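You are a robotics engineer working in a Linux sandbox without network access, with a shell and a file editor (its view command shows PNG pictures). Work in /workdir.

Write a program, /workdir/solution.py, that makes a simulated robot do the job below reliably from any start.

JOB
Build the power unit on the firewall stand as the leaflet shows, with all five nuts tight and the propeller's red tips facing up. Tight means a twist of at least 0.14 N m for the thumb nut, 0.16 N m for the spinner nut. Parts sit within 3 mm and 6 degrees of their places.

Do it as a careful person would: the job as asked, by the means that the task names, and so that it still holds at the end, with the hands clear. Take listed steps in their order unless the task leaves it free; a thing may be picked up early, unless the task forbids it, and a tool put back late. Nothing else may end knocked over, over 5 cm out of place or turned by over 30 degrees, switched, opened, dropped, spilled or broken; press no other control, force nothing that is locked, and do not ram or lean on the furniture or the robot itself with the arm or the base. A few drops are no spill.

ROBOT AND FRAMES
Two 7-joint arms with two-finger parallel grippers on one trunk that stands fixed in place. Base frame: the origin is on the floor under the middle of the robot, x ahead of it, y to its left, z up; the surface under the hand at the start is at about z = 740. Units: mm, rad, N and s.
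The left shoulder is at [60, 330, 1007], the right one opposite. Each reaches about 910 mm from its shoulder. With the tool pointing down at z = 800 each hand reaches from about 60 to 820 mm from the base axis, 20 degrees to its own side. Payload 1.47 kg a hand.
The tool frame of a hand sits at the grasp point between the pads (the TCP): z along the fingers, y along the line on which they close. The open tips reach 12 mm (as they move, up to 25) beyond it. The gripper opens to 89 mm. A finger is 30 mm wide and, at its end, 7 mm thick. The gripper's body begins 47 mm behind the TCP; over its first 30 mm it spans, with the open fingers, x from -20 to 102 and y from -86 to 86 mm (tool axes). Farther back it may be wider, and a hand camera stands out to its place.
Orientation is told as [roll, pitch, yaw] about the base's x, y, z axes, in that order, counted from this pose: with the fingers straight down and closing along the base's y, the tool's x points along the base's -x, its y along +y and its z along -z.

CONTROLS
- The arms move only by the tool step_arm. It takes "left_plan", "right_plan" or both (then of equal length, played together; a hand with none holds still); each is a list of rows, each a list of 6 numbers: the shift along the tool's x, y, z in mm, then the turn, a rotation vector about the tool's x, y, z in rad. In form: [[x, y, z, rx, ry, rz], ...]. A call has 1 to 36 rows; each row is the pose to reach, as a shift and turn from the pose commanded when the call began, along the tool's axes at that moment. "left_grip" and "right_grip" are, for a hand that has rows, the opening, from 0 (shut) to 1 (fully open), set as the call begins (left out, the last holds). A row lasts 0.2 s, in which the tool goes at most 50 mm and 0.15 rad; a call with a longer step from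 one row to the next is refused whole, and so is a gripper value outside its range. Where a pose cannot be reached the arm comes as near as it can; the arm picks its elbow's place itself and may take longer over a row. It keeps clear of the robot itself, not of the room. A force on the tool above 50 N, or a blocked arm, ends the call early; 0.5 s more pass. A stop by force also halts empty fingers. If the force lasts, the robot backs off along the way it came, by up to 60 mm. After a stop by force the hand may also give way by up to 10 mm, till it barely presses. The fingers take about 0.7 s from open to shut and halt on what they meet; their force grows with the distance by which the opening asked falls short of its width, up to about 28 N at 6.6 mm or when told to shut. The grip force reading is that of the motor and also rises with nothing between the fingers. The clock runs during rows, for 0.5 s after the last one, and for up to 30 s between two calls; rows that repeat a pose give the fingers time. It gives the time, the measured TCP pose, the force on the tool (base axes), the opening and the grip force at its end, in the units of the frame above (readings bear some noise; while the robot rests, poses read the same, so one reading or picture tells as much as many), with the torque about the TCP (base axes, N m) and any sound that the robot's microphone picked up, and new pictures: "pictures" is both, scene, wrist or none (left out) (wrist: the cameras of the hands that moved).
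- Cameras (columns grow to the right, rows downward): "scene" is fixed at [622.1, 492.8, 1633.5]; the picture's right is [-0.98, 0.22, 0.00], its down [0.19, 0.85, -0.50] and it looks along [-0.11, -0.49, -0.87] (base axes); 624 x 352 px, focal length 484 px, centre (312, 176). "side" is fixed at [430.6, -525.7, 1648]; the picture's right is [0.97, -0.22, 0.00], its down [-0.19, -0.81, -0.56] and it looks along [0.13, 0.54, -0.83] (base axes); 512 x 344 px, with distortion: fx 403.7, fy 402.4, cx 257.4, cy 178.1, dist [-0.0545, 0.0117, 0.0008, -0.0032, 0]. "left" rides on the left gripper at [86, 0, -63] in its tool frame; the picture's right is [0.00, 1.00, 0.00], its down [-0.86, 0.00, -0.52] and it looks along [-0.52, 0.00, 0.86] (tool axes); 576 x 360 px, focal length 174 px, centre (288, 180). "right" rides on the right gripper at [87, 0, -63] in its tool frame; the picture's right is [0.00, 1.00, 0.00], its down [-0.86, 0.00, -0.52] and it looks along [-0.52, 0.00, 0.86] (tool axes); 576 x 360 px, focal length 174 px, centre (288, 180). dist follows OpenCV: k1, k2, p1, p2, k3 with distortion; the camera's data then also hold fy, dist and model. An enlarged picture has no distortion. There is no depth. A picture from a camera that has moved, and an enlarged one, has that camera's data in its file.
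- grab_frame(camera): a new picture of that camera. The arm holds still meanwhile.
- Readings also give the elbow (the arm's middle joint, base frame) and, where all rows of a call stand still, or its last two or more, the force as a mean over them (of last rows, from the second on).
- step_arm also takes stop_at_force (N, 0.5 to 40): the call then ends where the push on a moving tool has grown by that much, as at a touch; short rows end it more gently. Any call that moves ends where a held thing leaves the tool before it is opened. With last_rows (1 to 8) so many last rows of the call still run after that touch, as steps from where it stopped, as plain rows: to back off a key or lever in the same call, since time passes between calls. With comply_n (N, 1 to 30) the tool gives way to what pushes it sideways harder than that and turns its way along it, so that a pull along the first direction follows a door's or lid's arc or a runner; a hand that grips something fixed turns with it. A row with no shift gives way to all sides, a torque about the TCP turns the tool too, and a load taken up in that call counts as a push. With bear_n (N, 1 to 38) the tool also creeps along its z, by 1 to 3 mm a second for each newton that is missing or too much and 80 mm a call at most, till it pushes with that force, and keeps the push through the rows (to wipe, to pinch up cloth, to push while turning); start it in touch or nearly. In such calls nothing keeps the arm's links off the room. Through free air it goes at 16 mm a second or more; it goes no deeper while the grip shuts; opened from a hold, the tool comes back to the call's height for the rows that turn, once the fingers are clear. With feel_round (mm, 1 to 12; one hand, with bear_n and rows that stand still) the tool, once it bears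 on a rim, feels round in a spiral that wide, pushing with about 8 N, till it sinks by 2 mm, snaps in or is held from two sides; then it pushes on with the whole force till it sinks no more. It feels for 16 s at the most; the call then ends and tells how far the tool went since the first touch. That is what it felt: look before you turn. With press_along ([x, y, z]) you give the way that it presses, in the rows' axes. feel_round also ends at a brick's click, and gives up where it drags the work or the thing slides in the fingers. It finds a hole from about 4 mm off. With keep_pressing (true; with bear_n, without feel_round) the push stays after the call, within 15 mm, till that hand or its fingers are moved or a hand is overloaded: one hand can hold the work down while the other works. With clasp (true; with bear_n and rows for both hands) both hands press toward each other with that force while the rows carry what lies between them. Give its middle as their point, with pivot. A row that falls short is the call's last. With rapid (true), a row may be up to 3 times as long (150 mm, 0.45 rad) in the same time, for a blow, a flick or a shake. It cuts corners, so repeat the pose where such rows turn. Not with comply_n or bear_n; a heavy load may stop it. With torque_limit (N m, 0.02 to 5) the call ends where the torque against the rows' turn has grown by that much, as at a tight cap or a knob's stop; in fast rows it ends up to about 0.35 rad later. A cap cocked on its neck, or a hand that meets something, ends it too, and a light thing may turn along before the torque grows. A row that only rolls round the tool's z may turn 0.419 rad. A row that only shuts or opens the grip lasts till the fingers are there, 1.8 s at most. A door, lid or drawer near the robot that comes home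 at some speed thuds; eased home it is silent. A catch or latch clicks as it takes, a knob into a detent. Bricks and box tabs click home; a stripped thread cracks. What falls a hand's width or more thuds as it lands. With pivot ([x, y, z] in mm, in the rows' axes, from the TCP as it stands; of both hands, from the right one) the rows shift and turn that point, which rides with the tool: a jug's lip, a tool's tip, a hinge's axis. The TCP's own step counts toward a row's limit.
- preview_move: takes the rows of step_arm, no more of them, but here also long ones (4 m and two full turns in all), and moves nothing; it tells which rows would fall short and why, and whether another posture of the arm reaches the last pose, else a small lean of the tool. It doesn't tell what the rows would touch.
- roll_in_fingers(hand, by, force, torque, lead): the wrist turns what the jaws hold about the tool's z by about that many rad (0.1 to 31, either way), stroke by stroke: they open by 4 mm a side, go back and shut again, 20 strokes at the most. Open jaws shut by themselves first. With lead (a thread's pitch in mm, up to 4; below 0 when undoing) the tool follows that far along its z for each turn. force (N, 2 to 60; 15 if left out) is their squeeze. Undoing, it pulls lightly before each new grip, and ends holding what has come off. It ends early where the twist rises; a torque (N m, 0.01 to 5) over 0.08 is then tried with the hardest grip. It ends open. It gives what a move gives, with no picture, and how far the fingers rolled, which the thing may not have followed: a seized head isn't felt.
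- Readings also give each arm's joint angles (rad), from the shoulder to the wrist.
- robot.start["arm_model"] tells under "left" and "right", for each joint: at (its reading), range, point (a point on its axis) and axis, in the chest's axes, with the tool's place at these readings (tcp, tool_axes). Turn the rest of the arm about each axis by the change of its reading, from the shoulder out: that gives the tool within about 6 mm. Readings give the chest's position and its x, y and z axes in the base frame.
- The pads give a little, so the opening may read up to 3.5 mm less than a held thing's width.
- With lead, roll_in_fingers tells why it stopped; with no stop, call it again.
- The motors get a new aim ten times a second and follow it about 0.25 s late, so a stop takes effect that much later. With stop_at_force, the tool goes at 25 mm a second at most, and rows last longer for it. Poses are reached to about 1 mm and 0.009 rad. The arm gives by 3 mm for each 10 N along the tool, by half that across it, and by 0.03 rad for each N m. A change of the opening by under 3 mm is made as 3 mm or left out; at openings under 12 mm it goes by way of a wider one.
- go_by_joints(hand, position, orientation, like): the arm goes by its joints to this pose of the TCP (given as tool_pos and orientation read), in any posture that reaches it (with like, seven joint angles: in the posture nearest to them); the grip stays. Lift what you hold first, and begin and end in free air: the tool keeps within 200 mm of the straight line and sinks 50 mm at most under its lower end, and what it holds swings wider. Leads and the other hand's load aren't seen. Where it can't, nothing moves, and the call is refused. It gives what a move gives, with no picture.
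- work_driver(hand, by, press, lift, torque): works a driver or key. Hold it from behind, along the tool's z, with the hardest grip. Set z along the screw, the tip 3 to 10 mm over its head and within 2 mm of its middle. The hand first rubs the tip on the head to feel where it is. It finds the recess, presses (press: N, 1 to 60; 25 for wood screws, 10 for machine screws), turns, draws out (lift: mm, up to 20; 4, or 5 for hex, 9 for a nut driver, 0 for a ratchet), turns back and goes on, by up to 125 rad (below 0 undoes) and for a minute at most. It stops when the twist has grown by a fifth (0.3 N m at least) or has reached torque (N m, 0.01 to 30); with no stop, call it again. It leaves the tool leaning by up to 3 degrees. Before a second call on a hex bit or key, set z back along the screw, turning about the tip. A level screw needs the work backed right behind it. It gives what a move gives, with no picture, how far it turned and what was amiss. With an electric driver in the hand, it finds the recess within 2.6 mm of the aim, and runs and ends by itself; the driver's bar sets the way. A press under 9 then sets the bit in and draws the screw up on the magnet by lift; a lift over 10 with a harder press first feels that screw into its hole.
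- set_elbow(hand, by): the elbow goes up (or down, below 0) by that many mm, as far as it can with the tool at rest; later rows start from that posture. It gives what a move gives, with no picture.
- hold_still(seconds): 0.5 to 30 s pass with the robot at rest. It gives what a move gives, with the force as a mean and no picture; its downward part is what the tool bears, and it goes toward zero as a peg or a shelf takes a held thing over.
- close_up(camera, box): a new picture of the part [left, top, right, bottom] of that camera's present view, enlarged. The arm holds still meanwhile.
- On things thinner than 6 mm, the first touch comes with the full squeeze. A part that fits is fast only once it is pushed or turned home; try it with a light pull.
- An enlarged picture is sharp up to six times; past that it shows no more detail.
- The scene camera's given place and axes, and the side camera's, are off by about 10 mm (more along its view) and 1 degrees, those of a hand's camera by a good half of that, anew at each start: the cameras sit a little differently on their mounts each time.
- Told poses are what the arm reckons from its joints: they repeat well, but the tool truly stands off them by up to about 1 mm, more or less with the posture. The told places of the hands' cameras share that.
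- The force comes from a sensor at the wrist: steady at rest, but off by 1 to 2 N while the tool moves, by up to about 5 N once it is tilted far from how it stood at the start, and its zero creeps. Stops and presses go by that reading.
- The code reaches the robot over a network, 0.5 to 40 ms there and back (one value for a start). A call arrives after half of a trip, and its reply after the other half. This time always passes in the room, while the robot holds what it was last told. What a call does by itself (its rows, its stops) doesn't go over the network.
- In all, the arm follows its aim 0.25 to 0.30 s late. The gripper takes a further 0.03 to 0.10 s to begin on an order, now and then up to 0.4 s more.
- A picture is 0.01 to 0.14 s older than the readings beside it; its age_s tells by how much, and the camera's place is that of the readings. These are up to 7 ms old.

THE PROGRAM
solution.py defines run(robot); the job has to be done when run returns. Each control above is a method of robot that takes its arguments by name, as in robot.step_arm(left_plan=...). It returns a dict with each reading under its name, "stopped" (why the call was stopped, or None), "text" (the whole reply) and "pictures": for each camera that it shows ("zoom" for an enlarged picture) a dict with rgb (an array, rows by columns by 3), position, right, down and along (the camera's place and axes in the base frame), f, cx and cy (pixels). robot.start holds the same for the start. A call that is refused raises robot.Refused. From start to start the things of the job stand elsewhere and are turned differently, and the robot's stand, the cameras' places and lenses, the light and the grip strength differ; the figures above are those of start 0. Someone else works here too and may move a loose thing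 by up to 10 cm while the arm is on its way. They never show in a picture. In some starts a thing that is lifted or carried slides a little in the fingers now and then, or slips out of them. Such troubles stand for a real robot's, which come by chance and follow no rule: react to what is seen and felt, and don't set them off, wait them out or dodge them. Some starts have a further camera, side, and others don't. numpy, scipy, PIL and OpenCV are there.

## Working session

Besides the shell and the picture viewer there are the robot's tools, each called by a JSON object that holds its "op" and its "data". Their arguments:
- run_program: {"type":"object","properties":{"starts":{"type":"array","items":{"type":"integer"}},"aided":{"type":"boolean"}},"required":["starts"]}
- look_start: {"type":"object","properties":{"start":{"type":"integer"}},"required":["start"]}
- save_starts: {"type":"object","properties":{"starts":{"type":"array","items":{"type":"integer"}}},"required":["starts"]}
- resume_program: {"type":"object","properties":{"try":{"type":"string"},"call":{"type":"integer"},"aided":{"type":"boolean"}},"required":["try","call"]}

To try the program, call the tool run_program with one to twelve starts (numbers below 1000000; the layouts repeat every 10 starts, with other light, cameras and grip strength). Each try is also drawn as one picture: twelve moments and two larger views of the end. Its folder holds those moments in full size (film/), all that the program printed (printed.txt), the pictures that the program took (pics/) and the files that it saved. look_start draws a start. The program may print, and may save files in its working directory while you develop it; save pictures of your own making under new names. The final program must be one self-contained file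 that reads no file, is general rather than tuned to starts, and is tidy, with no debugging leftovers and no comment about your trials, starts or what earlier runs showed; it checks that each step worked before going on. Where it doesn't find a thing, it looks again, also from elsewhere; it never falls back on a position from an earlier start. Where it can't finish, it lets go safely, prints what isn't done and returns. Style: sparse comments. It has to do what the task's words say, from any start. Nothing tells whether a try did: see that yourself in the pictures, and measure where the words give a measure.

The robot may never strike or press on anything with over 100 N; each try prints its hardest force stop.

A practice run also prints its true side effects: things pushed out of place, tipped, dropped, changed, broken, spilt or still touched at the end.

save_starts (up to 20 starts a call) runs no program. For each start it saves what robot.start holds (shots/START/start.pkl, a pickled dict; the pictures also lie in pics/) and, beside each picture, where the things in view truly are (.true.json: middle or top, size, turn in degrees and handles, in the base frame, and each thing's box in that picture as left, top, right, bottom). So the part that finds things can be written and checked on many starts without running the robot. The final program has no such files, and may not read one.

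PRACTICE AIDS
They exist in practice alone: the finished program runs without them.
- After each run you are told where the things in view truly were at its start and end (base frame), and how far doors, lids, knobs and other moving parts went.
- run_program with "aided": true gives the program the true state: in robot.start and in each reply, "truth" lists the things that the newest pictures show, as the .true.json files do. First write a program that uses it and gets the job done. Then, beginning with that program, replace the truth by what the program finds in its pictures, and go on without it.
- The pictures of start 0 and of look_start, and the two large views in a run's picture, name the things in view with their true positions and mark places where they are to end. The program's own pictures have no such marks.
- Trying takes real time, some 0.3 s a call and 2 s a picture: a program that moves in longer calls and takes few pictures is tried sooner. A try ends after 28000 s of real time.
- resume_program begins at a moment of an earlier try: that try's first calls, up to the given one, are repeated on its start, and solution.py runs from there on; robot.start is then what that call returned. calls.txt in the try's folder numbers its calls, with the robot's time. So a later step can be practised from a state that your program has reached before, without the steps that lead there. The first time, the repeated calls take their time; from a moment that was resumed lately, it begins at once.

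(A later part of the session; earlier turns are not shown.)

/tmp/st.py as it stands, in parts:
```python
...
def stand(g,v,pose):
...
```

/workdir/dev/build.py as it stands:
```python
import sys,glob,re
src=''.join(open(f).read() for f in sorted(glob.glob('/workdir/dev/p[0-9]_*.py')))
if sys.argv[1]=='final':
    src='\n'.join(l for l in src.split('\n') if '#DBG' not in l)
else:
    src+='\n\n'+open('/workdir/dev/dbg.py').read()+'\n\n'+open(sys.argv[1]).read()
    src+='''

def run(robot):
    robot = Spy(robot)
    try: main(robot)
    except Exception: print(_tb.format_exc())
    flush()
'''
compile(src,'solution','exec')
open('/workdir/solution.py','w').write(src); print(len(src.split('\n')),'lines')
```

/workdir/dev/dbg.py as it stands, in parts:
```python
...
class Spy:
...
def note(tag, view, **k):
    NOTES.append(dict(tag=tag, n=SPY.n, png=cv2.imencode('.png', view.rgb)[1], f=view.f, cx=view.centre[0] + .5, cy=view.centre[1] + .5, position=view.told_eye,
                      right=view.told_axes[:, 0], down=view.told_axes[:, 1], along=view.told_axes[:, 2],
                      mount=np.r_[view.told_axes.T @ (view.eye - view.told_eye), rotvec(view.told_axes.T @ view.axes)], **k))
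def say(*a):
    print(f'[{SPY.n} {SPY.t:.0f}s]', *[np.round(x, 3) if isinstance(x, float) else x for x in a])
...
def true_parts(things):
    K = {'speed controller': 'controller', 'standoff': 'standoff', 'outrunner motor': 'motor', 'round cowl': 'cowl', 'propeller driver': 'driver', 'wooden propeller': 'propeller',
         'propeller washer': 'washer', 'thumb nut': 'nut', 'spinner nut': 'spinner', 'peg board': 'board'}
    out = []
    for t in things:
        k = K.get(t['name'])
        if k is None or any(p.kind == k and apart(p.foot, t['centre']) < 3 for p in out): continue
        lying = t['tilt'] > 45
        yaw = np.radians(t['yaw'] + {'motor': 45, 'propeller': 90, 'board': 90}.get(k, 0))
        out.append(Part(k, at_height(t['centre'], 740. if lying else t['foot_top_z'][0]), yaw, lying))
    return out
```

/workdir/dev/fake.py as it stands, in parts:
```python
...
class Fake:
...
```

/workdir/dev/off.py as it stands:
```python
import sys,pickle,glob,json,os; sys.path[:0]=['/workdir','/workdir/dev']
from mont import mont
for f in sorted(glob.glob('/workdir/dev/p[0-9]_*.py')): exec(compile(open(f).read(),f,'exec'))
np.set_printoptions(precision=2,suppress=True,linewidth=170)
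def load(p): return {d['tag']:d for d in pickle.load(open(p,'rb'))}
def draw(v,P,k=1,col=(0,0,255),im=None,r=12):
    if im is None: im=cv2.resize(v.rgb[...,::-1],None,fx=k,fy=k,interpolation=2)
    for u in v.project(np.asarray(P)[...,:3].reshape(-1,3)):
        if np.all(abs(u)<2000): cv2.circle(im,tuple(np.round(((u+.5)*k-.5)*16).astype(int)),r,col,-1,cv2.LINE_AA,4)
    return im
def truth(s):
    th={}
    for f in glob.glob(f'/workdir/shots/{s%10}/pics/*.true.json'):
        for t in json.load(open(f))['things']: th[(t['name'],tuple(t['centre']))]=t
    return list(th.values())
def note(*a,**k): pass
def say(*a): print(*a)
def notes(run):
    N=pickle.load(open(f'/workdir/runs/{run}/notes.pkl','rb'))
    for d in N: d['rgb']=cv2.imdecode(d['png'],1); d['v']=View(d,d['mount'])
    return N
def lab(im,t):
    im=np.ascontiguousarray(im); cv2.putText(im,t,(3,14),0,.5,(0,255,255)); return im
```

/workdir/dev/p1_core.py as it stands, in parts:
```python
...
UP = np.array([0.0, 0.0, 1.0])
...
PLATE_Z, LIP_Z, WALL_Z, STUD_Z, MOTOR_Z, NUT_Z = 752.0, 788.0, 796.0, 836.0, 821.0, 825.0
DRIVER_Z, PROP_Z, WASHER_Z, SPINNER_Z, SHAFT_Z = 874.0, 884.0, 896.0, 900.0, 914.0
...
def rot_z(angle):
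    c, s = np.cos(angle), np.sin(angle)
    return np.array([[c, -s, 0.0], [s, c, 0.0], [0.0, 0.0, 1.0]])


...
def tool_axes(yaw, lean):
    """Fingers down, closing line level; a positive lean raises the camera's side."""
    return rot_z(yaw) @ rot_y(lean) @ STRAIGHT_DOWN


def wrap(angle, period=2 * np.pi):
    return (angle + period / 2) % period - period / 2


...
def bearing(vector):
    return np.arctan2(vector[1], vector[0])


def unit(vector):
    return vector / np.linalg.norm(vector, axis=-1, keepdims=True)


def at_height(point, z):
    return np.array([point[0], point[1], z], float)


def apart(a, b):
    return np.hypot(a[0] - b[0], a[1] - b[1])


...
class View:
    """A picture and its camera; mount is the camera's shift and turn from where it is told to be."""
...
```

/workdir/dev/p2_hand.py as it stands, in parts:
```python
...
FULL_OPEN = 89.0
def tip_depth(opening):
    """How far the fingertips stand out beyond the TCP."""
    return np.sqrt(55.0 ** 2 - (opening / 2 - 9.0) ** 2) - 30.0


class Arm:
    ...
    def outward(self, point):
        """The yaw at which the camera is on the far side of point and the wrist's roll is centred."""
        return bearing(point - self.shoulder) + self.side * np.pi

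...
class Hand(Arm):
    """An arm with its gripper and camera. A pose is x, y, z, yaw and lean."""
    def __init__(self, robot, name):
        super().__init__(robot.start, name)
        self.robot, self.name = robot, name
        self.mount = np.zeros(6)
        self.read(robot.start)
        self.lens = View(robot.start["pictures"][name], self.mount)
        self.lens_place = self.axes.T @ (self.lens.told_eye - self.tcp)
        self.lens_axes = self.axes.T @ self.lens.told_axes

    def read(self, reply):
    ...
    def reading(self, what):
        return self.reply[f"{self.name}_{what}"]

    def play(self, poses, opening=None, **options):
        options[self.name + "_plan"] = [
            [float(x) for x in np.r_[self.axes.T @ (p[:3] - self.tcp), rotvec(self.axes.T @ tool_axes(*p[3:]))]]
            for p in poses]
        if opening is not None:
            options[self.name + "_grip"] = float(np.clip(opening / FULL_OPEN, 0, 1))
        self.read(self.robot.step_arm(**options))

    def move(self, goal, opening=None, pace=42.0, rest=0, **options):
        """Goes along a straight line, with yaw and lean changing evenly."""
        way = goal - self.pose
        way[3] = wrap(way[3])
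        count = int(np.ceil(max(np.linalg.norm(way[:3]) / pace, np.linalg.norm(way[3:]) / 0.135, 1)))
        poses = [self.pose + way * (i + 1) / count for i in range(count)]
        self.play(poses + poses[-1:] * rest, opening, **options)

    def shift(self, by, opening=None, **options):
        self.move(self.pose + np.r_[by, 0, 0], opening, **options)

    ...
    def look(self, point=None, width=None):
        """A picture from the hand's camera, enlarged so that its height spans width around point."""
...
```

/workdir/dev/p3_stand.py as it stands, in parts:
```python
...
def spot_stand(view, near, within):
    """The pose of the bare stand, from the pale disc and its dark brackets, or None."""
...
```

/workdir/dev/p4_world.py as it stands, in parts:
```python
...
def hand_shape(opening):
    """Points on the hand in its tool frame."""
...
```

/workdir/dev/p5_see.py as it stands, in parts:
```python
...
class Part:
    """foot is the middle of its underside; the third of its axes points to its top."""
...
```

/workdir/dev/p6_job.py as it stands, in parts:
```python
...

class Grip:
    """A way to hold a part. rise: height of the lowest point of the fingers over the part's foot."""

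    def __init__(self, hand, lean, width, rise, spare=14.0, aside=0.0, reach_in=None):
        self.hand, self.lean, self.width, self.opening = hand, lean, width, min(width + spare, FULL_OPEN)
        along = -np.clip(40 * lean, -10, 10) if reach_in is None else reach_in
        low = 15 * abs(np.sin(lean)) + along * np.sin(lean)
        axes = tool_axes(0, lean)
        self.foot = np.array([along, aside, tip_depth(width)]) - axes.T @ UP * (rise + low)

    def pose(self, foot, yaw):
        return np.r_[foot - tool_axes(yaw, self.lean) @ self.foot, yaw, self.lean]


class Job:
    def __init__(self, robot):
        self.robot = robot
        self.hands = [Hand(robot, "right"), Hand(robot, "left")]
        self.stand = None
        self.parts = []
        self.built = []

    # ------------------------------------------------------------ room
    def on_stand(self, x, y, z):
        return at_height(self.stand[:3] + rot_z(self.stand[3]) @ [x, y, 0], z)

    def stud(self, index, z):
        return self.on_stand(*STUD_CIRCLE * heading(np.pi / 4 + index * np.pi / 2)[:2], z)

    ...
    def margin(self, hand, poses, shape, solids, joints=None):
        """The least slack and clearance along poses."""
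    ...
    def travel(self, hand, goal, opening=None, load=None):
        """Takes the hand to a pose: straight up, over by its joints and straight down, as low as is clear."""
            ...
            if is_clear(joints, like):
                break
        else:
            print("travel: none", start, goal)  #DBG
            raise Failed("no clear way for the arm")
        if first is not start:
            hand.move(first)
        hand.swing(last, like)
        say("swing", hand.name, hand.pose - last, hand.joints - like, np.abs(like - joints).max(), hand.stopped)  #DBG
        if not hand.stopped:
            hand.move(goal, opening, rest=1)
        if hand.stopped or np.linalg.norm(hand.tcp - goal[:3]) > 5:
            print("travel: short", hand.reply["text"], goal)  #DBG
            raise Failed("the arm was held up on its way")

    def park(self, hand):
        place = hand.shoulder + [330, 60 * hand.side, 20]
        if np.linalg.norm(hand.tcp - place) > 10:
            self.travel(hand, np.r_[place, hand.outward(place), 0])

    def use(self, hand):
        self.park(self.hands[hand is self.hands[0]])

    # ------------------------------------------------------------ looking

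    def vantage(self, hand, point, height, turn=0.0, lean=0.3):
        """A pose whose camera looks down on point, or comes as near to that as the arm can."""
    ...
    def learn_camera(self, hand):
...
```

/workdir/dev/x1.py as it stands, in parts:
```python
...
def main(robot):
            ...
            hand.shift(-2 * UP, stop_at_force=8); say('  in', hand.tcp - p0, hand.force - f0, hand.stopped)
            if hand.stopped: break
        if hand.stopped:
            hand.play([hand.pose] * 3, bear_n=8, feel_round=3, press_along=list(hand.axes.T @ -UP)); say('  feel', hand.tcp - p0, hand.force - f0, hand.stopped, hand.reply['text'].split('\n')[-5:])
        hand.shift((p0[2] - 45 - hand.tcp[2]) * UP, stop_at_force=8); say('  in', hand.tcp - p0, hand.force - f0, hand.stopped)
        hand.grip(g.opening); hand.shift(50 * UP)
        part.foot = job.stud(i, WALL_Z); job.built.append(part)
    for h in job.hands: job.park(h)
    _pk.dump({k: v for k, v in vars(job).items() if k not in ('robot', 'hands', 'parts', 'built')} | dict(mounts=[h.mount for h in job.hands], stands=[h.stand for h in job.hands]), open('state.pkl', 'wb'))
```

```bash
cd /workdir/dev; python3 - <<'E'
s=open('p6_job.py').read()
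a=s.index('class Grip:'); b=s.index('class Job:')
s=s[:a]+s[b:]
s=s.replace('class Job:','class Cell:\n    """The hands and what stands around them."""\n')
s=s.replace('''        say("swing", hand.name, hand.pose - last, hand.joints - like, np.abs(like - joints).max(), hand.stopped)  #DBG\n''','')
s=s.replace('''    def use(self, hand):
        self.park(self.hands[hand is self.hands[0]])
''','''    def use(self, hand):
        """Clears the other hand away, and takes the stand's place as this one has seen it."""
        self.park(self.hands[hand is self.hands[0]])
        if hand.stand is not None:
            self.stand = hand.stand
''')
open('p6_job.py','w').write(s)
s=open('p2_hand.py').read()
s=s.replace("        self.mount = np.zeros(6)\n","        self.mount, self.stand = np.zeros(6), None\n")
open('p2_hand.py','w').write(s)
E
cat > p7_grip.py <<'E'


# ---------------------------------------------------------------- taking and placing

LEANS = (0.0, 0.2, 0.35, 0.5, 0.7, 0.9)
ALL_YAWS = np.radians(np.arange(0, 360, 10))
RISES = {"controller": 6.5, "standoff": 10.0, "motor": 26.0, "nut": 2.5, "driver": 2.0, "propeller": 1.0,
         "washer": -2.0, "spinner": 2.5}
COWL_WIDTH = 77.0


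class Grip:
    """A part between the fingers of a hand at pose: its foot and axes in the tool frame."""

    def __init__(self, hand, part, pose, width):
        self.hand, self.part, self.start, self.width = hand, part, pose, width
        inside = part.kind == "cowl"
        self.firm, self.loose = (FULL_OPEN, width - 18) if inside else (0.0, width + 14)
        self.way = UP
        self.record(pose)

    def record(self, pose):
        axes = tool_axes(*pose[3:])
        self.foot, self.axes = axes.T @ (self.part.foot - pose[:3]), axes.T @ self.part.axes

    def follow(self):
        """Puts the part where the hand now has it."""
        self.part.foot, self.part.axes = self.hand.tcp + self.hand.axes @ self.foot, self.hand.axes @ self.axes

    def upright_lean(self):
        return np.arctan2(self.axes[0, 2], -self.axes[2, 2])

    def turn(self, lean):
        """The part's yaw less the hand's."""
        return bearing(tool_axes(0, lean) @ self.axes[:, 1]) - np.pi / 2

    def pose(self, foot, yaw, lean):
        return np.r_[foot - tool_axes(yaw, lean) @ self.foot, yaw, lean]

    def load(self):
        self.follow()
        points = np.vstack([solid.points() for solid in self.part.solids()])
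        return (points - self.hand.tcp) @ self.hand.axes


def pinch(hand, part, yaw, lean, width, anchor, low, along):
    """The grip whose fingertips pass over anchor, along mm off their middle, and come down to z = low."""
    axes = tool_axes(yaw, lean)
    z = low + 15 * abs(np.sin(lean)) + along * np.sin(lean)
    tcp = at_height(anchor, z) - axes @ [along, 0, tip_depth(width)]
    return Grip(hand, part, np.r_[tcp, yaw, lean], width)


def upright_grips(hand, part, lean):
    if part.kind == "cowl":
        for yaw in ALL_YAWS:
            tcp = part.foot + 87 * UP - tool_axes(yaw, lean)[:, 2] * (tip_depth(COWL_WIDTH) - 19)
            yield Grip(hand, part, np.r_[tcp, yaw, lean], COWL_WIDTH)
        return
    oriented = part.kind in ("controller", "propeller")
    width = 55.0 if part.kind == "controller" else 2 * part.radius
    along = -np.clip(30 * lean, -9, 9) * (part.kind not in ("controller", "motor", "propeller"))
    for yaw in part.yaw + np.array([0, np.pi]) if oriented else ALL_YAWS:
        yield pinch(hand, part, yaw, lean, width, part.foot, part.foot[2] + RISES[part.kind], along)


def lifted(pose, by):
    return pose + np.r_[by, 0, 0]


class Handler(Cell):
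    def ease(self, hand, pose, back, opening, solids):
        """How comfortably the hand gets from back mm away to a pose; None if it does not."""
        shape = hand_shape(opening)
        count = int(np.linalg.norm(back) / 30) + 2
        poses = [lifted(pose, t * back + 4 * UP) for t in np.linspace(1, 0, count)]
        slack, clear = self.margin(hand, poses, shape, solids)
        if slack < 4 or clear < 1.5 or self.margin(hand, [pose], shape, solids)[1] < 0.5:
            return None
        return min(slack, 30) / 6 + min(clear, 9) - 1.5 * abs(wrap(pose[3] - hand.outward(pose[:3]))) - 3 * abs(pose[4])

    def ease_of_taking(self, grip, solids):
        """Also settles from where the hand comes: from above or, failing that, along its fingers."""
        top = grip.part.points()[:, 2].max() if grip.part.lying else grip.part.foot[2] + grip.part.height
        tips = (hand_shape(grip.loose) @ tool_axes(*grip.start[3:])[2]).min() + grip.start[2]
        for cost, way in enumerate((UP, -tool_axes(*grip.start[3:])[:, 2])):
            grip.way = way * (top + 20 - tips) / way[2]
            score = self.ease(grip.hand, grip.start, grip.way, grip.loose, solids)
            if score is not None:
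                return score - cost
        return None

    def plan(self, part, seat, above, but=(), period=None, leans=LEANS, hands=None):
        """The best grip that takes an upright part to seat, with the hand's yaw there.

        period: the part must end with the stand's yaw, plus half a turn, plus any multiple of it.
        """
        around, over = self.solids([part]), self.solids([part, *but])
        best = (-np.inf, None, None)
        for hand, lean in itertools.product(hands or self.hands, leans):
            eases = {}
            for grip in upright_grips(hand, part, lean):
                yaws = ALL_YAWS if period is None else (
                    self.stand[3] + np.pi - grip.turn(lean) + np.arange(0, 6.28, period))
                keys = [round(wrap(yaw) / 0.05) for yaw in yaws]
                for key, yaw in zip(keys, yaws):
                    if key not in eases:
                        eases[key] = self.ease(hand, grip.pose(seat, yaw, lean), above * UP, grip.loose, over)
                places = [(eases[key], yaw) for key, yaw in zip(keys, yaws) if eases[key] is not None]
                if places and max(places)[0] + 14 - 3 * abs(lean) > best[0]:
                    score = self.ease_of_taking(grip, around)
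                    if score is not None and score + max(places)[0] > best[0]:
                        best = score + max(places)[0], grip, max(places)[1]
        return best

    def take(self, grip):
        hand, part = grip.hand, grip.part
        self.use(hand)
        self.travel(hand, lifted(grip.start, grip.way), grip.loose)
        before, yaw = part.foot, part.yaw
        turns = 0.15 if part.lying or part.kind in ("controller", "motor", "propeller") else 1e-4
        share = part.fit(hand.look(part.middle, FRAMES.get(part.kind, 55)), 6, [3, 3, 0.3, 1e-4, 1e-4, turns])
        say("seen", part.kind, part.foot - before, np.degrees(wrap(part.yaw - yaw)), share)  #DBG
        part.foot[2] = before[2]
        aligned = part.lying or part.kind in ("controller", "propeller")
        pose = grip.pose(part.foot, grip.start[3] + aligned * wrap(part.yaw - yaw), grip.start[4])
        hand.move(lifted(pose, 8 * unit(grip.way)))
        hand.move(pose, stop_at_force=8)
        say("down", hand.tcp - pose[:3], hand.stopped, hand.force)  #DBG
        hand.grip(grip.firm)
        say("shut", hand.opening, hand.reading("grip_force"), hand.force)  #DBG
        grip.record(hand.pose)
        grip.foot[1] -= (grip.foot + grip.axes[:, 2] * part.height / 2)[1]
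        self.parts.remove(part)
        hand.shift(22 * UP if grip.way[2] == np.linalg.norm(grip.way) else 6 * UP + grip.way, pace=11)
        say("up", hand.opening, hand.force, hand.stopped)  #DBG

    def inspect(self, grip):
        """Measures how the part sits in the fingers."""
        hand, part = grip.hand, grip.part
        grip.follow()
        before = grip.foot
        spread = [2, 1.5, 1.5, 0.004, 0.04, 0.03 if part.kind in ("controller", "motor", "propeller") else 1e-4]
        share = part.fit(hand.look(part.middle, FRAMES.get(part.kind, 45)), 4, spread, rot_z(hand.pose[3]))
        grip.record(hand.pose)
        say("held", part.kind, grip.foot - before, np.degrees(part.tilt), share)  #DBG

    def foot_height(self, grip):
        return (grip.hand.tcp + grip.hand.axes @ grip.foot)[2]

    def hover(self, grip, seat, entry, yaw, period=None):
        hand = grip.hand
        self.travel(hand, grip.pose(at_height(seat, entry + 13), yaw, grip.upright_lean()), load=grip.load())
        self.inspect(grip)
        lean = grip.upright_lean()
        if period is not None:
            yaw += wrap(self.stand[3] + np.pi - grip.turn(lean) - yaw, period)
        pose = grip.pose(at_height(seat, entry + 2.5), yaw, lean)
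        hand.move(pose, rest=1)
        if apart(hand.tcp, pose) > 0.35:
            hand.move(pose, rest=1)
        say("hover", hand.tcp - pose[:3], hand.force)  #DBG

    def lower(self, grip, seat, entry):
        hand = grip.hand
        p0, f0 = hand.tcp, hand.force  #DBG
        hand.shift(-8 * UP, pace=2, stop_at_force=10)
        say("  in", hand.tcp - p0, hand.force - f0, hand.stopped)  #DBG
        if self.foot_height(grip) > max(entry - 3, seat[2] + 1.5):
            hand.play([hand.pose] * 3, bear_n=8, feel_round=3, press_along=(hand.axes.T @ -UP).tolist())
            say("  feel", hand.tcp - p0, hand.force - f0, hand.stopped, [l for l in hand.reply["text"].split("\n") if ":" not in l[:22]])  #DBG
        if self.foot_height(grip) > seat[2] + 1:
            hand.shift((seat[2] - self.foot_height(grip)) * UP, stop_at_force=8)
        say("  end", hand.tcp - p0, hand.force - f0, hand.stopped, self.foot_height(grip) - seat[2])  #DBG

    def let_go(self, grip, seat):
        grip.follow()
        grip.hand.grip(grip.loose)
        part = Part(grip.part.kind, seat, grip.part.yaw)
        self.built.append(part)
        return part


FRAMES = {"controller": 80, "motor": 170, "cowl": 190, "propeller": 60, "spinner": 65}
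E
cat > x2.py <<'E'
def tr(kind, near=None):
    T = SPY.truth; T = T['things'] if isinstance(T, dict) else T
    T = [t for t in T if kind in t['name']]
    if near is not None and T: T = [min(T, key=lambda t: apart(t['centre'], near))]
    return [(t['centre'], t['yaw'], t['tilt']) for t in T]

def put(job, kind, seat, entry, but=(), period=None, leans=LEANS, hands=None, release=True):
    cands = sorted((p for p in job.parts if p.kind == kind and not p.lying), key=lambda p: apart(p.foot, seat) + 3 * max(0, p.foot[0] - 750))
    for part in cands:
        for att in range(3):
            score, g, yaw = job.plan(part, seat, entry + 13 - seat[2], but, period, leans, hands)
            if g is None: break
            say('plan', kind, g.hand.name, g.start, yaw, score)
            job.take(g)
            if abs(g.hand.opening - g.width) < 5: break
            job.parts.append(part); part.foot[2] = g.start[2] + (tool_axes(*g.start[3:]) @ g.foot)[2]
        if g is not None: break
    else:
        say('NO PLAN', kind); return None
    seat = seat + np.r_[job.stand[:2] - STAND0[:2], 0]
    job.hover(g, seat, entry, yaw, period)
    job.lower(g, seat, entry)
    if release:
        job.let_go(g, seat); g.hand.shift(15 * UP)
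        note('after', g.hand.look(seat, 2.5 * FRAMES.get(kind, 30))); say('true', tr({'nut': 'thumb'}.get(kind, kind), seat), seat)
    return g

def axis_torque(hand, point):
    return hand.torque[2] + np.cross(hand.tcp - point, hand.force)[2] / 1000

def stroke_range(job, hand, part, lean, solids):
    ok = []
    yaws = hand.outward(part.foot) + np.radians(np.arange(-165, 166, 5))
    for yaw in yaws:
        g = pinch(hand, part, yaw, lean, 2 * part.radius, part.foot, part.foot[2] + 3, -np.clip(30 * lean, -9, 9))
        m = job.margin(hand, [g.start], hand_shape(g.width + 8), solids)
        ok.append(m[0] > 4 and m[1] > 1.5)
    best = (0, 0, 0); a = None
    for i, o in enumerate(ok + [False]):
        if o and a is None: a = i
        if not o and a is not None: best = max(best, (yaws[i - 1] - yaws[a], yaws[i - 1], yaws[a])); a = None
    return best

def turned(pose, point, angle):
    return np.r_[point + rot_z(angle) @ (pose[:3] - point), pose[3] + angle, pose[4]]

def strokes(job, hand, part, lean, hi, span, n, name):
    g = pinch(hand, part, hi, lean, 2 * part.radius, part.foot, part.foot[2] + 3, -np.clip(30 * lean, -9, 9))
    k = int(span / 0.14) + 1; total = 0; over = 0
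    for i in range(n):
        hand.play([turned(g.start, part.foot, wrap(hand.pose[3] - hi) * (1 - (j / max(1, int(abs(wrap(hand.pose[3] - hi)) / 0.14) + 1)))) for j in range(int(abs(wrap(hand.pose[3] - hi)) / 0.14) + 2)], g.width + 8)
        f0, t0, y0 = hand.force, axis_torque(hand, part.foot), hand.pose[3]
        hand.play([turned(hand.pose, part.foot, -span * j / k) for j in list(range(k + 1)) + [k, k]], 0, torque_limit=0.6 if over else 0.3)
        total += wrap(y0 - hand.pose[3]); tq = axis_torque(hand, part.foot) - t0
        say('  st', i, round(np.degrees(total)), 'F', hand.force - f0, 'T', tq, hand.opening, tr(name, part.foot), (hand.stopped or '')[20:90], [l for l in hand.reply['text'].split('\n') if 'sound' in l or 'hear' in l or 'crack' in l])
        over += bool(hand.stopped) or tq > 0.2
        if over >= 3: break
    hand.grip(g.width + 8)

def nut(job, i, n):
    seat = job.stud(i, NUT_Z); proto = Part('nut', seat)
    solids = job.solids([i])
    opts = sorted([(stroke_range(job, h, proto, l, solids), l, k) for k, h in enumerate(job.hands) for l in LEANS], key=lambda o: -o[0][0] + 0.8 * o[1])
    say('ranges', [(round(np.degrees(o[0][0])), o[1], o[2]) for o in opts[:6]])
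    (span, hi, lo), lean, k = opts[0]; hand = job.hands[k]; span = min(span, 3.0)
    part = min((p for p in job.parts if p.kind == 'nut' and not p.lying), key=lambda p: apart(p.foot, seat) + 3 * max(0, p.foot[0] - 750))
    score, g, yaw = job.plan(part, seat, 24, [i], None, [lean], [hand])
    job.take(g); seat = job.stud(i, NUT_Z); proto.foot = seat
    job.hover(g, seat, STUD_Z, hi)
    p0, f0 = hand.tcp, hand.force
    hand.shift(-8 * UP, pace=1, stop_at_force=3); say('  touch', hand.tcp - p0, hand.force - f0, hand.stopped, job.foot_height(g), tr('thumb', seat))
    k = int(span / 0.14) + 1
    hand.play([turned(hand.pose, seat, -span * j / k) for j in list(range(k + 1)) + [k, k]], torque_limit=0.3)
    say('  turned', hand.force - f0, axis_torque(hand, seat), hand.stopped, job.foot_height(g), tr('thumb', seat))
    hand.grip(g.width + 8); note('nut', hand.look(seat + 17 * UP, 50)); say('  free', tr('thumb', seat))
    hand.move(turned(pinch(hand, proto, hi, lean, g.width, seat, seat[2] + 3, -np.clip(30 * lean, -9, 9)).start, seat, -span))
    strokes(job, hand, proto, lean, hi, span, n, 'thumb')
    note('nut', hand.look(seat + 17 * UP, 50)); job.built.append(proto); hand.shift(25 * UP)

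def main(robot):
    global STAND0
    job = Handler(robot)
    job.parts = true_parts(robot.start['truth']['things'] if isinstance(robot.start['truth'], dict) else robot.start['truth'])
    ps = [spot_stand(View(robot.start['pictures'][c], np.zeros(6)), [680, -50], 250) for c in ('right', 'scene')]
    job.stand = [p for p in ps if p is not None][0] * [1, 1, 0, 0]
    for h in job.hands[::-1]: job.learn_camera(h)
    _pk.dump([(h.mount, h.stand) for h in job.hands], open('state.pkl', 'wb'))
    def P(kind, f, *a, **k):
        global STAND0
        STAND0 = job.stand
        try: return put(job, kind, f(), *a, **k)
        except Failed as e: say('FAILED', kind, e)
    mode = 'A' if job.stand[1] > -25 else 'B'
    P('controller', lambda: job.on_stand(0, 0, WALL_Z), WALL_Z + 5, period=2 * np.pi)
    if mode == 'A':
        for i in (0, 3, 1, 2): P('standoff', lambda: job.stud(i, WALL_Z), STUD_Z, [i])
        P('motor', lambda: job.on_stand(0, 0, MOTOR_Z), STUD_Z, period=np.pi / 2)
        nut(job, 1, 40); nut(job, 3, 12)
    else:
        P('cowl', lambda: job.on_stand(0, 0, LIP_Z), WALL_Z)
    for h in job.hands: job.park(h)
E
sed -i "s/yaw = np.radians(t\['yaw'\] + {'motor': 45, 'propeller': 90, 'board': 90}.get(k, 0))/yaw = np.radians(t['yaw'] + {'motor': 45, 'propeller': 90, 'board': 90, 'controller': -90}.get(k, 0))/; s/out.append(Part(k, at_height(t\['centre'\], 740. if lying else t\['foot_top_z'\]\[0\]), yaw, lying))/p = Part(k, at_height(t['centre'], t['foot_top_z'][0]), yaw, np.radians(t['tilt']) * lying); out.append(p)\n        if lying: p.foot = np.array(t['centre']) - p.axes[:, 2] * p.height \/ 2/" dbg.py
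sed -i "s/apart(p.foot, t\['centre'\]) < 3/apart(p.middle, t['centre']) < 3/" dbg.py; tail -12 dbg.py
```

```text
def true_parts(things):
    K = {'speed controller': 'controller', 'standoff': 'standoff', 'outrunner motor': 'motor', 'round cowl': 'cowl', 'propeller driver': 'driver', 'wooden propeller': 'propeller',
         'propeller washer': 'washer', 'thumb nut': 'nut', 'spinner nut': 'spinner', 'peg board': 'board'}
    out = []
    for t in things:
        k = K.get(t['name'])
        if k is None or any(p.kind == k and apart(p.middle, t['centre']) < 3 for p in out): continue
        lying = t['tilt'] > 45
        yaw = np.radians(t['yaw'] + {'motor': 45, 'propeller': 90, 'board': 90, 'controller': -90}.get(k, 0))
        p = Part(k, at_height(t['centre'], t['foot_top_z'][0]), yaw, np.radians(t['tilt']) * lying); out.append(p)
        if lying: p.foot = np.array(t['centre']) - p.axes[:, 2] * p.height / 2
    return out
```

```bash
cd /workdir/dev; python3 - <<'E'
s=open('x2.py').read()
a=s.index("    if mode == 'A':")
s=s[:a]+'''    for i in (0, 3, 1, 2): P('standoff', lambda: job.stud(i, WALL_Z), STUD_Z, [i])
    P('motor', lambda: job.on_stand(0, 0, MOTOR_Z), STUD_Z, period=np.pi / 2)
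    if mode == 'A':
        nut(job, 1, 40); nut(job, 3, 12)
    else:
        P('cowl', lambda: job.on_stand(0, 0, LIP_Z), SHAFT_Z)
        P('driver', lambda: job.on_stand(0, 0, DRIVER_Z), SHAFT_Z)
        P('propeller', lambda: job.on_stand(0, 0, PROP_Z), SHAFT_Z, period=np.pi)
        P('washer', lambda: job.on_stand(0, 0, WASHER_Z), SHAFT_Z)
    for h in job.hands: job.park(h)
'''
s=s.replace("    P('controller', lambda: job.on_stand(0, 0, WALL_Z), WALL_Z + 5, period=2 * np.pi)","    P('controller', lambda: job.on_stand(0, 0, WALL_Z), WALL_Z + 5, period=2 * np.pi)")
open('x2.py','w').write(s)
E
cat > t_fake.py <<'E'
from fake import *
import time
exec(open('dbg.py').read()); exec(open(sys.argv[1]).read())
Part.fit=lambda *a,**k:1.0
def lc(self,hand): hand.stand=self.stand=np.r_[ST,0,0.]
Cell.learn_camera=lc
STANDS={0:(690,0),2:(740,0),6:(740,0),9:(690,-150)}
_g=Hand.grip
def grip(self,o):
    _g(self,o)
    if o in(0,89): self.robot.r.st[self.name+'_opening']=self.opening=W
Hand.grip=grip
_t=Handler.take
def take(self,g):
    global W; W=g.width; _t(self,g)
Handler.take=take
for n in map(int,sys.argv[2:]):
    ST=STANDS.get(n%10,(690,-50))
    r=Spy(Fake(n)); r.truth=r.start['truth']; t0=time.time(); main(r); print('time',time.time()-t0)
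E
python3 t_fake.py x2.py 0 8 2>&1| grep -v -E "seen|down|shut|\] up|held|hover|  in|  end|true|  st " | cut -c1-200
```

```text
[0 0s] plan controller right [537.28 204.28 772.12  -1.12   0.35] 3.142 22.799
up 55.0 [0. 0. 0.] None
[18 0s] plan standoff left [475.87 167.69 777.45   2.79   0.2 ] 2.793 26.244
up 14.0 [0. 0. 0.] None
[37 0s] plan standoff right [ 589.8  -211.54  777.45    3.67    0.2 ] 3.491 25.816
up 14.0 [0. 0. 0.] None
[57 0s] plan standoff left [431.   -51.   774.96   2.27   0.  ] 2.618 27.786
up 14.0 [0. 0. 0.] None
[76 0s] plan standoff right [ 447.   -150.    774.96    3.32    0.  ] 3.665 27.506
up 14.0 [0. 0. 0.] None
[95 0s] plan motor right [ 744.11 -183.44  791.15    4.01    0.2 ] 3.526 25.659
up 50.0 [0. 0. 0.] None
[113 0s] ranges [(190, 0.5, 1), (175, 0.35, 1), (165, 0.2, 1), (140, 0.0, 0), (180, 0.9, 1), (120, 0.0, 1)]
up 19.6 [0. 0. 0.] None
[129 0s]   touch [-0.  0. -8.] [0. 0. 0.] None 830.496 [([549.0, 129.0, 749.0], 2.0, 90)]
[130 0s]   turned [0. 0. 0.] 0.0 None 830.504 [([549.0, 129.0, 749.0], 2.0, 90)]
[132 0s]   free [([549.0, 129.0, 749.0], 2.0, 90)]
[216 0s] ranges [(60, 0.35, 1), (70, 0.7, 0), (60, 0.5, 0), (45, 0.35, 0), (70, 0.9, 0), (35, 0.2, 0)]
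up 19.6 [0. 0. 0.] None
[229 0s]   touch [-0.  0. -8.] [0. 0. 0.] None 830.509 [([549.0, 129.0, 749.0], 2.0, 90)]
[230 0s]   turned [0. 0. 0.] 0.0 None 830.501 [([549.0, 129.0, 749.0], 2.0, 90)]
[232 0s]   free [([549.0, 129.0, 749.0], 2.0, 90)]
time 13.286813974380493
[0 0s] plan controller right [538.   130.   768.3   -1.82   0.  ] 3.142 25.646
up 55.0 [0. 0. 0.] None
[18 0s] plan standoff right [587.92  75.93 778.59   3.84   0.35] 3.665 25.722
up 14.0 [0. 0. 0.] None
[36 0s] plan standoff right [521.71   2.59 785.45   3.84   0.2 ] 3.491 26.675
up 14.0 [0. 0. 0.] None
[54 0s] plan standoff left [449.    34.   774.96   2.62   0.  ] 2.618 27.807
up 14.0 [0. 0. 0.] None
[73 0s] plan standoff right [412.   108.   774.96   4.01   0.  ] 3.491 27.915
up 14.0 [0. 0. 0.] None
[92 0s] plan motor right [ 687.51 -228.    791.15    3.14    0.2 ] 10.14 26.109
up 50.0 [0. 0. 0.] None
[110 0s] plan cowl left [696.83 140.7  824.58   2.79   0.35] 2.618 21.278
up 77.0 [0. 0. 0.] None
[130 0s] plan driver right [ 723.   -380.96  769.28    1.57    0.2 ] 3.491 17.359
up 27.6 [0. 0. 0.] None
[150 0s] plan propeller right [ 631.05 -351.09  790.4     3.16    0.2 ] 9.425 26.087
up 24.0 [0. 0. 0.] None
[168 0s] plan washer right [ 501.89 -145.68  781.34    3.49    0.2 ] 3.142 26.104
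up 26.0 [0. 0. 0.] None
time 13.702526092529297
```

```bash
cd /workdir/dev; python3 build.py x2.py
```

```text
1109 lines
```

{"op": "run_program", "data": {"starts": [0,8], "aided": true}}

```text
start 0: the program ran to its end; ended at 515 s after 293 calls; force stops 0; side effects: none; picture: runs/009_start0/film.png
truly, at the start (base frame, mm): speed controller middle [534.0, 211.0, 747.0], turned 26.0 degrees; standoff middle [447.0, -150.0, 752.0], turned 146.0 degrees; standoff middle [589.0, -212.0, 752.0], turned 147.0 degrees; standoff middle [475.0, 168.0, 752.0], turned 7.0 degrees; standoff middle [431.0, -51.0, 752.0], turned -56.0 degrees; outrunner motor middle [747.0, -180.0, 786.0], turned -107.0 degrees; round cowl middle [697.0, 182.0, 784.0], turned 29.0 degrees; propeller driver middle [740.0, -323.0, 745.0], turned 77.0 degrees; wooden propeller middle [630.0, -275.0, 768.0], turned -90.0 degrees; propeller washer middle [501.0, -96.0, 758.0], turned -90.0 degrees; thumb nut middle [443.0, -110.0, 746.0], turned 97.0 degrees; thumb nut middle [549.0, 129.0, 749.0], turned 2.0 degrees; thumb nut middle [361.0, -31.0, 746.0], turned -170.0 degrees; thumb nut middle [392.0, 131.0, 746.0], turned 23.0 degrees; spinner nut middle [623.0, -164.0, 752.0], turned 12.0 degrees; peg board middle [525.0, 0.0, 749.0], turned -90.0 degrees
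truly, at the end (base frame, mm): speed controller middle [690.0, 0.0, 803.0], turned -89.0 degrees; standoff middle [447.0, -150.0, 752.0], turned 146.0 degrees; standoff middle [732.0, -42.0, 808.0], turned 131.0 degrees; standoff middle [733.0, 43.0, 808.0], turned 4.0 degrees; standoff middle [369.0, -66.0, 746.0], turned -37.0 degrees; outrunner motor middle [689.0, -11.0, 856.0], turned -110.0 degrees; round cowl middle [697.0, 182.0, 784.0], turned 29.0 degrees; propeller driver middle [740.0, -323.0, 745.0], turned 77.0 degrees; wooden propeller middle [630.0, -275.0, 768.0], turned -90.0 degrees; propeller washer middle [501.0, -96.0, 758.0], turned -90.0 degrees; thumb nut middle [648.0, 42.0, 830.0], turned 40.0 degrees; thumb nut middle [549.0, 129.0, 749.0], turned 2.0 degrees; thumb nut middle [361.0, -31.0, 746.0], turned -170.0 degrees; thumb nut middle [392.0, 131.0, 746.0], turned 23.0 degrees; spinner nut middle [623.0, -164.0, 752.0], turned 12.0 degrees; main wheel middle [515.0, -361.0, 771.0], turned -90.0 degrees
]
[238 412s]   st 12 2237 F [0.2 0.3 0.3] T -0.012 0.0 [([648.0, 42.0, 830.0], 40.0, 0)] eft hand): the held thing left the tool; the commanded pose is now the []
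[240 420s]   st 13 2321 F [-0.4  0.5 -0.1] T -0.042 0.0 [([648.0, 42.0, 830.0], 40.0, 0)] eft hand): the held thing left the tool; the commanded pose is now the []
[242 428s]   st 14 2444 F [0.9 0.8 0.4] T -0.032 0.0 [([648.0, 42.0, 830.0], 40.0, 0)] eft hand): the held thing left the tool; the commanded pose is now the []
[245 429s] ranges [(55, 0.35, 1), (70, 0.7, 0), (60, 0.5, 0), (70, 0.9, 0), (35, 0.2, 0), (30, 0.35, 0)]
[249 434s] seen nut [0.44 0.84 0.34] -0.0 0.5
[251 436s] down [ 1.64 -2.03 11.98] stopped in row 1 (left hand): the force on the tool changed by as much as was asked; the commanded pose now lies on the row's line, as far along as the tool got [0.5 0.9 2.5]
[252 437s] shut 0.0 22.7 [ 0.2  0.2 -0.3]
[253 438s] up 0.0 [ 0.1  0.4 -0.6] None
[256 442s] held nut [ 2.69 -1.15  1.39] 2.269 0.096
[258 444s] hover [-0.01 -0.03  0.28] [-0.1  0.1 -0.7]
[259 446s]   touch [ 0.2  0.  -8.3] [-0.2  0.1  0. ] None 830.478 [([648.0, 42.0, 830.0], 40.0, 0)]
[260 449s]   turned [0.06 0.41 0.46] -0.021 None 830.577 [([648.0, 42.0, 830.0], 40.0, 0)]
[262 450s]   free [([648.0, 42.0, 830.0], 40.0, 0)]
[265 456s]   st 0 55 F [-1.67 -1.62  0.98] T -0.0 4.5 [([648.0, 42.0, 830.0], 40.0, 0)]  []
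[267 461s]   st 1 110 F [-3.44 -0.02  0.71] T 0.044 4.5 [([648.0, 42.0, 830.0], 40.0, 0)]  []
[269 467s]   st 2 165 F [-2.32 -1.    0.84] T 0.076 4.5 [([648.0, 42.0, 830.0], 40.0, 0)]  []
[271 472s]   st 3 220 F [-1.73 -1.61  0.83] T 0.027 4.5 [([648.0, 42.0, 830.0], 40.0, 0)]  []
[273 477s]   st 4 275 F [-3.43 -0.38  2.02] T 0.053 4.5 [([648.0, 42.0, 830.0], 40.0, 0)]  []
[275 482s]   st 5 330 F [-3.6   0.1   1.48] T 0.053 4.5 [([648.0, 42.0, 830.0], 40.0, 0)]  []
[277 487s]   st 6 385 F [-3.89 -1.1   1.1 ] T 0.082 4.5 [([648.0, 42.0, 830.0], 40.0, 0)]  []
[279 492s]   st 7 440 F [-5.67 -0.64  1.58] T 0.034 4.5 [([648.0, 42.0, 830.0], 40.0, 0)]  []
[281 498s]   st 8 495 F [-4.95 -1.25  2.67] T 0.06 4.5 [([648.0, 42.0, 830.0], 40.0, 0)]  []
[283 501s]   st 9 496 F [-0.7  0.5  0.1] T -0.009 4.5 [([648.0, 42.0, 830.0], 40.0, 0)] ft hand): the torque grew by the amount asked; the commanded pose is n []
[285 504s]   st 10 550 F [-0.17 -0.19  0.8 ] T -0.03 4.5 [([648.0, 42.0, 830.0], 40.0, 0)]  []
[287 509s]   st 11 606 F [-3.47  0.85  0.69] T 0.077 4.5 [([648.0, 42.0, 830.0], 40.0, 0)]  []
[293 515s] real 881.499

start 8: the program ran to its end; ended at 292 s after 253 calls; force stops 0; side effects: none; picture: runs/009_start8/film.png
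truly, at the start (base frame, mm): speed controller middle [538.0, 130.0, 747.0], turned -14.0 degrees; standoff middle [449.0, 34.0, 752.0], turned -131.0 degrees; standoff middle [588.0, 76.0, 752.0], turned 92.0 degrees; standoff middle [521.0, 2.0, 760.0], turned -81.0 degrees; standoff middle [412.0, 108.0, 752.0], turned 40.0 degrees; outrunner motor middle [692.0, -228.0, 786.0], turned -86.0 degrees; round cowl middle [696.0, 141.0, 784.0], turned -91.0 degrees; propeller driver middle [723.0, -380.0, 745.0], turned 80.0 degrees; wooden propeller middle [636.0, -351.0, 768.0], turned -89.0 degrees; propeller washer middle [501.0, -146.0, 758.0], turned -90.0 degrees; thumb nut middle [591.0, -195.0, 746.0], turned -13.0 degrees; thumb nut middle [505.0, 223.0, 746.0], turned 101.0 degrees; thumb nut middle [427.0, -22.0, 746.0], turned 38.0 degrees; thumb nut middle [415.0, -189.0, 746.0], turned 17.0 degrees; spinner nut middle [545.0, -252.0, 752.0], turned -77.0 degrees; peg board middle [525.0, -50.0, 749.0], turned -90.0 degrees
truly, at the end (base frame, mm): speed controller middle [690.0, -50.0, 803.0], turned -89.0 degrees; standoff middle [647.0, -7.0, 808.0], turned -134.0 degrees; standoff middle [733.0, -7.0, 808.0], turned 103.0 degrees; standoff middle [732.0, -92.0, 808.0], turned -93.0 degrees; standoff middle [648.0, -93.0, 808.0], turned 5.0 degrees; outrunner motor middle [691.0, -57.0, 857.0], turned -41.0 degrees; round cowl middle [689.0, -49.0, 832.0], turned -96.0 degrees; propeller driver middle [718.0, 10.0, 809.0], turned 153.0 degrees; wooden propeller middle [693.0, -43.0, 881.0], turned -115.0 degrees; propeller washer middle [655.0, -75.0, 798.0], turned -45.0 degrees; thumb nut middle [591.0, -195.0, 746.0], turned -13.0 degrees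; thumb nut middle [505.0, 223.0, 746.0], turned 101.0 degrees; thumb nut middle [427.0, -22.0, 746.0], turned 38.0 degrees; thumb nut middle [415.0, -189.0, 746.0], turned 17.0 degrees; spinner nut middle [545.0, -252.0, 752.0], turned -77.0 degrees; main wheel middle [515.0, -411.0, 771.0], turned -90.0 degrees
0.  -0.4]
[179 205s] shut 88.0 0.0 [ 0.05 -0.03 -0.75]
[180 206s] up 88.0 [ 0.2  0.3 -1.7] None
[184 212s] held cowl [-0.32  0.98 -0.71] 2.199 0.535
[186 214s] hover [ 0.41 -0.48 -0.1 ] [-0.3 -0.1 -1.1]
[187 215s]   in [-0.4  0.3 -8.2] [ 0.1  0.  -0.5] None
[188 220s]   end [  -1.1    0.9 -128.4] [ 0.   0.  -0.6] None 0.009
[191 222s] true [([689.0, -49.0, 832.0], -96.0, 0)] [690.16 -49.62 788.  ]
[191 222s] plan driver right [ 723.   -380.96  769.28    1.57    0.2 ] 3.491 17.359
[197 234s] seen driver [-1.82  2.93 -0.21] -0.0 0.614
[199 235s] down [ 0.32 -0.88  0.92] None [-0.1 -0.5 -0.9]
[200 236s] shut 27.5 27.9 [-0.5 -0.5 -0.6]
[201 237s] up 27.5 [-0.2 -0.5 -1.4] None
[205 242s] held driver [ 0.09 -0.97 -0.06] 0.63 0.554
[207 244s] hover [ 0.27 -0.11 -0.32] [-0.1 -0.2 -1.2]
[208 245s]   in [-0.4  0.3 -8. ] [ 0.1 -0.2  0.3] None
[209 246s]   end [  0.5   0.5 -13.7] [-0.1  0.   0. ] stopped in row 1 (right hand): the force on the tool changed by as much as was asked; the commanded pose now lies on the row's line, as far along as the tool got 28.482
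[212 248s] true [([718.0, 10.0, 809.0], 153.0, 90)] [688.15 -47.56 874.  ]
[212 248s] plan propeller right [ 631.05 -351.09  790.4     3.16    0.2 ] 9.427 26.084
[216 252s] seen propeller [-1.73  1.93 -0.19] 6.861 0.881
[218 254s] down [-0.06 -0.85 -1.5 ] None [ 0.1 -0.4 -1.1]
[219 255s] shut 23.5 27.8 [-0.1 -0.5 -0.9]
[220 256s] up 23.5 [-0.2 -0.5 -1.3] None
[224 260s] held propeller [-0.07 -0.74  0.37] 0.503 0.786
[226 262s] hover [-0.33  0.51  0.09] [ 0.2 -0.4 -1.2]
[227 263s]   in [ 0.8 -0.6 -8.3] [-0.3  0.   0.2] None
[228 264s]   end [  1.   -0.3 -15.1] [-0.6  0.   0.4] stopped in row 1 (right hand): the force on the tool changed by as much as was asked; the commanded pose now lies on the row's line, as far along as the tool got 17.511
[231 266s] true [([694.0, -43.0, 881.0], -115.0, 11)] [688.15 -47.56 884.  ]
[231 266s] plan washer right [ 501.89 -145.68  781.34    3.49    0.2 ] 3.142 26.097
[235 272s] seen washer [-1.44  2.05  0.47] 0.0 0.94
[237 274s] down [ 0.16 -0.97  0.26] None [-0.1 -0.5 -0.6]
[238 275s] shut 24.4 28.1 [-0.14 -0.5  -0.76]
[239 276s] up 24.4 [-0.1 -0.2 -1.2] None
[243 281s] held washer [-0.16 -0.61 -0.29] 0.206 0.753
[245 283s] hover [-0.06  0.37  0.25] [-0.1 -0.5 -1.2]
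[246 285s]   in [-0.5 -0.4 -8.4] [0.3 0.  0.2] None
[247 286s]   end [  0.6   0.  -14.2] [-0.5 -0.4  8.1] None 6.548
[250 288s] true [([655.0, -75.0, 798.0], -45.0, 0)] [688.15 -47.56 896.  ]
[253 292s] real 529.2
```

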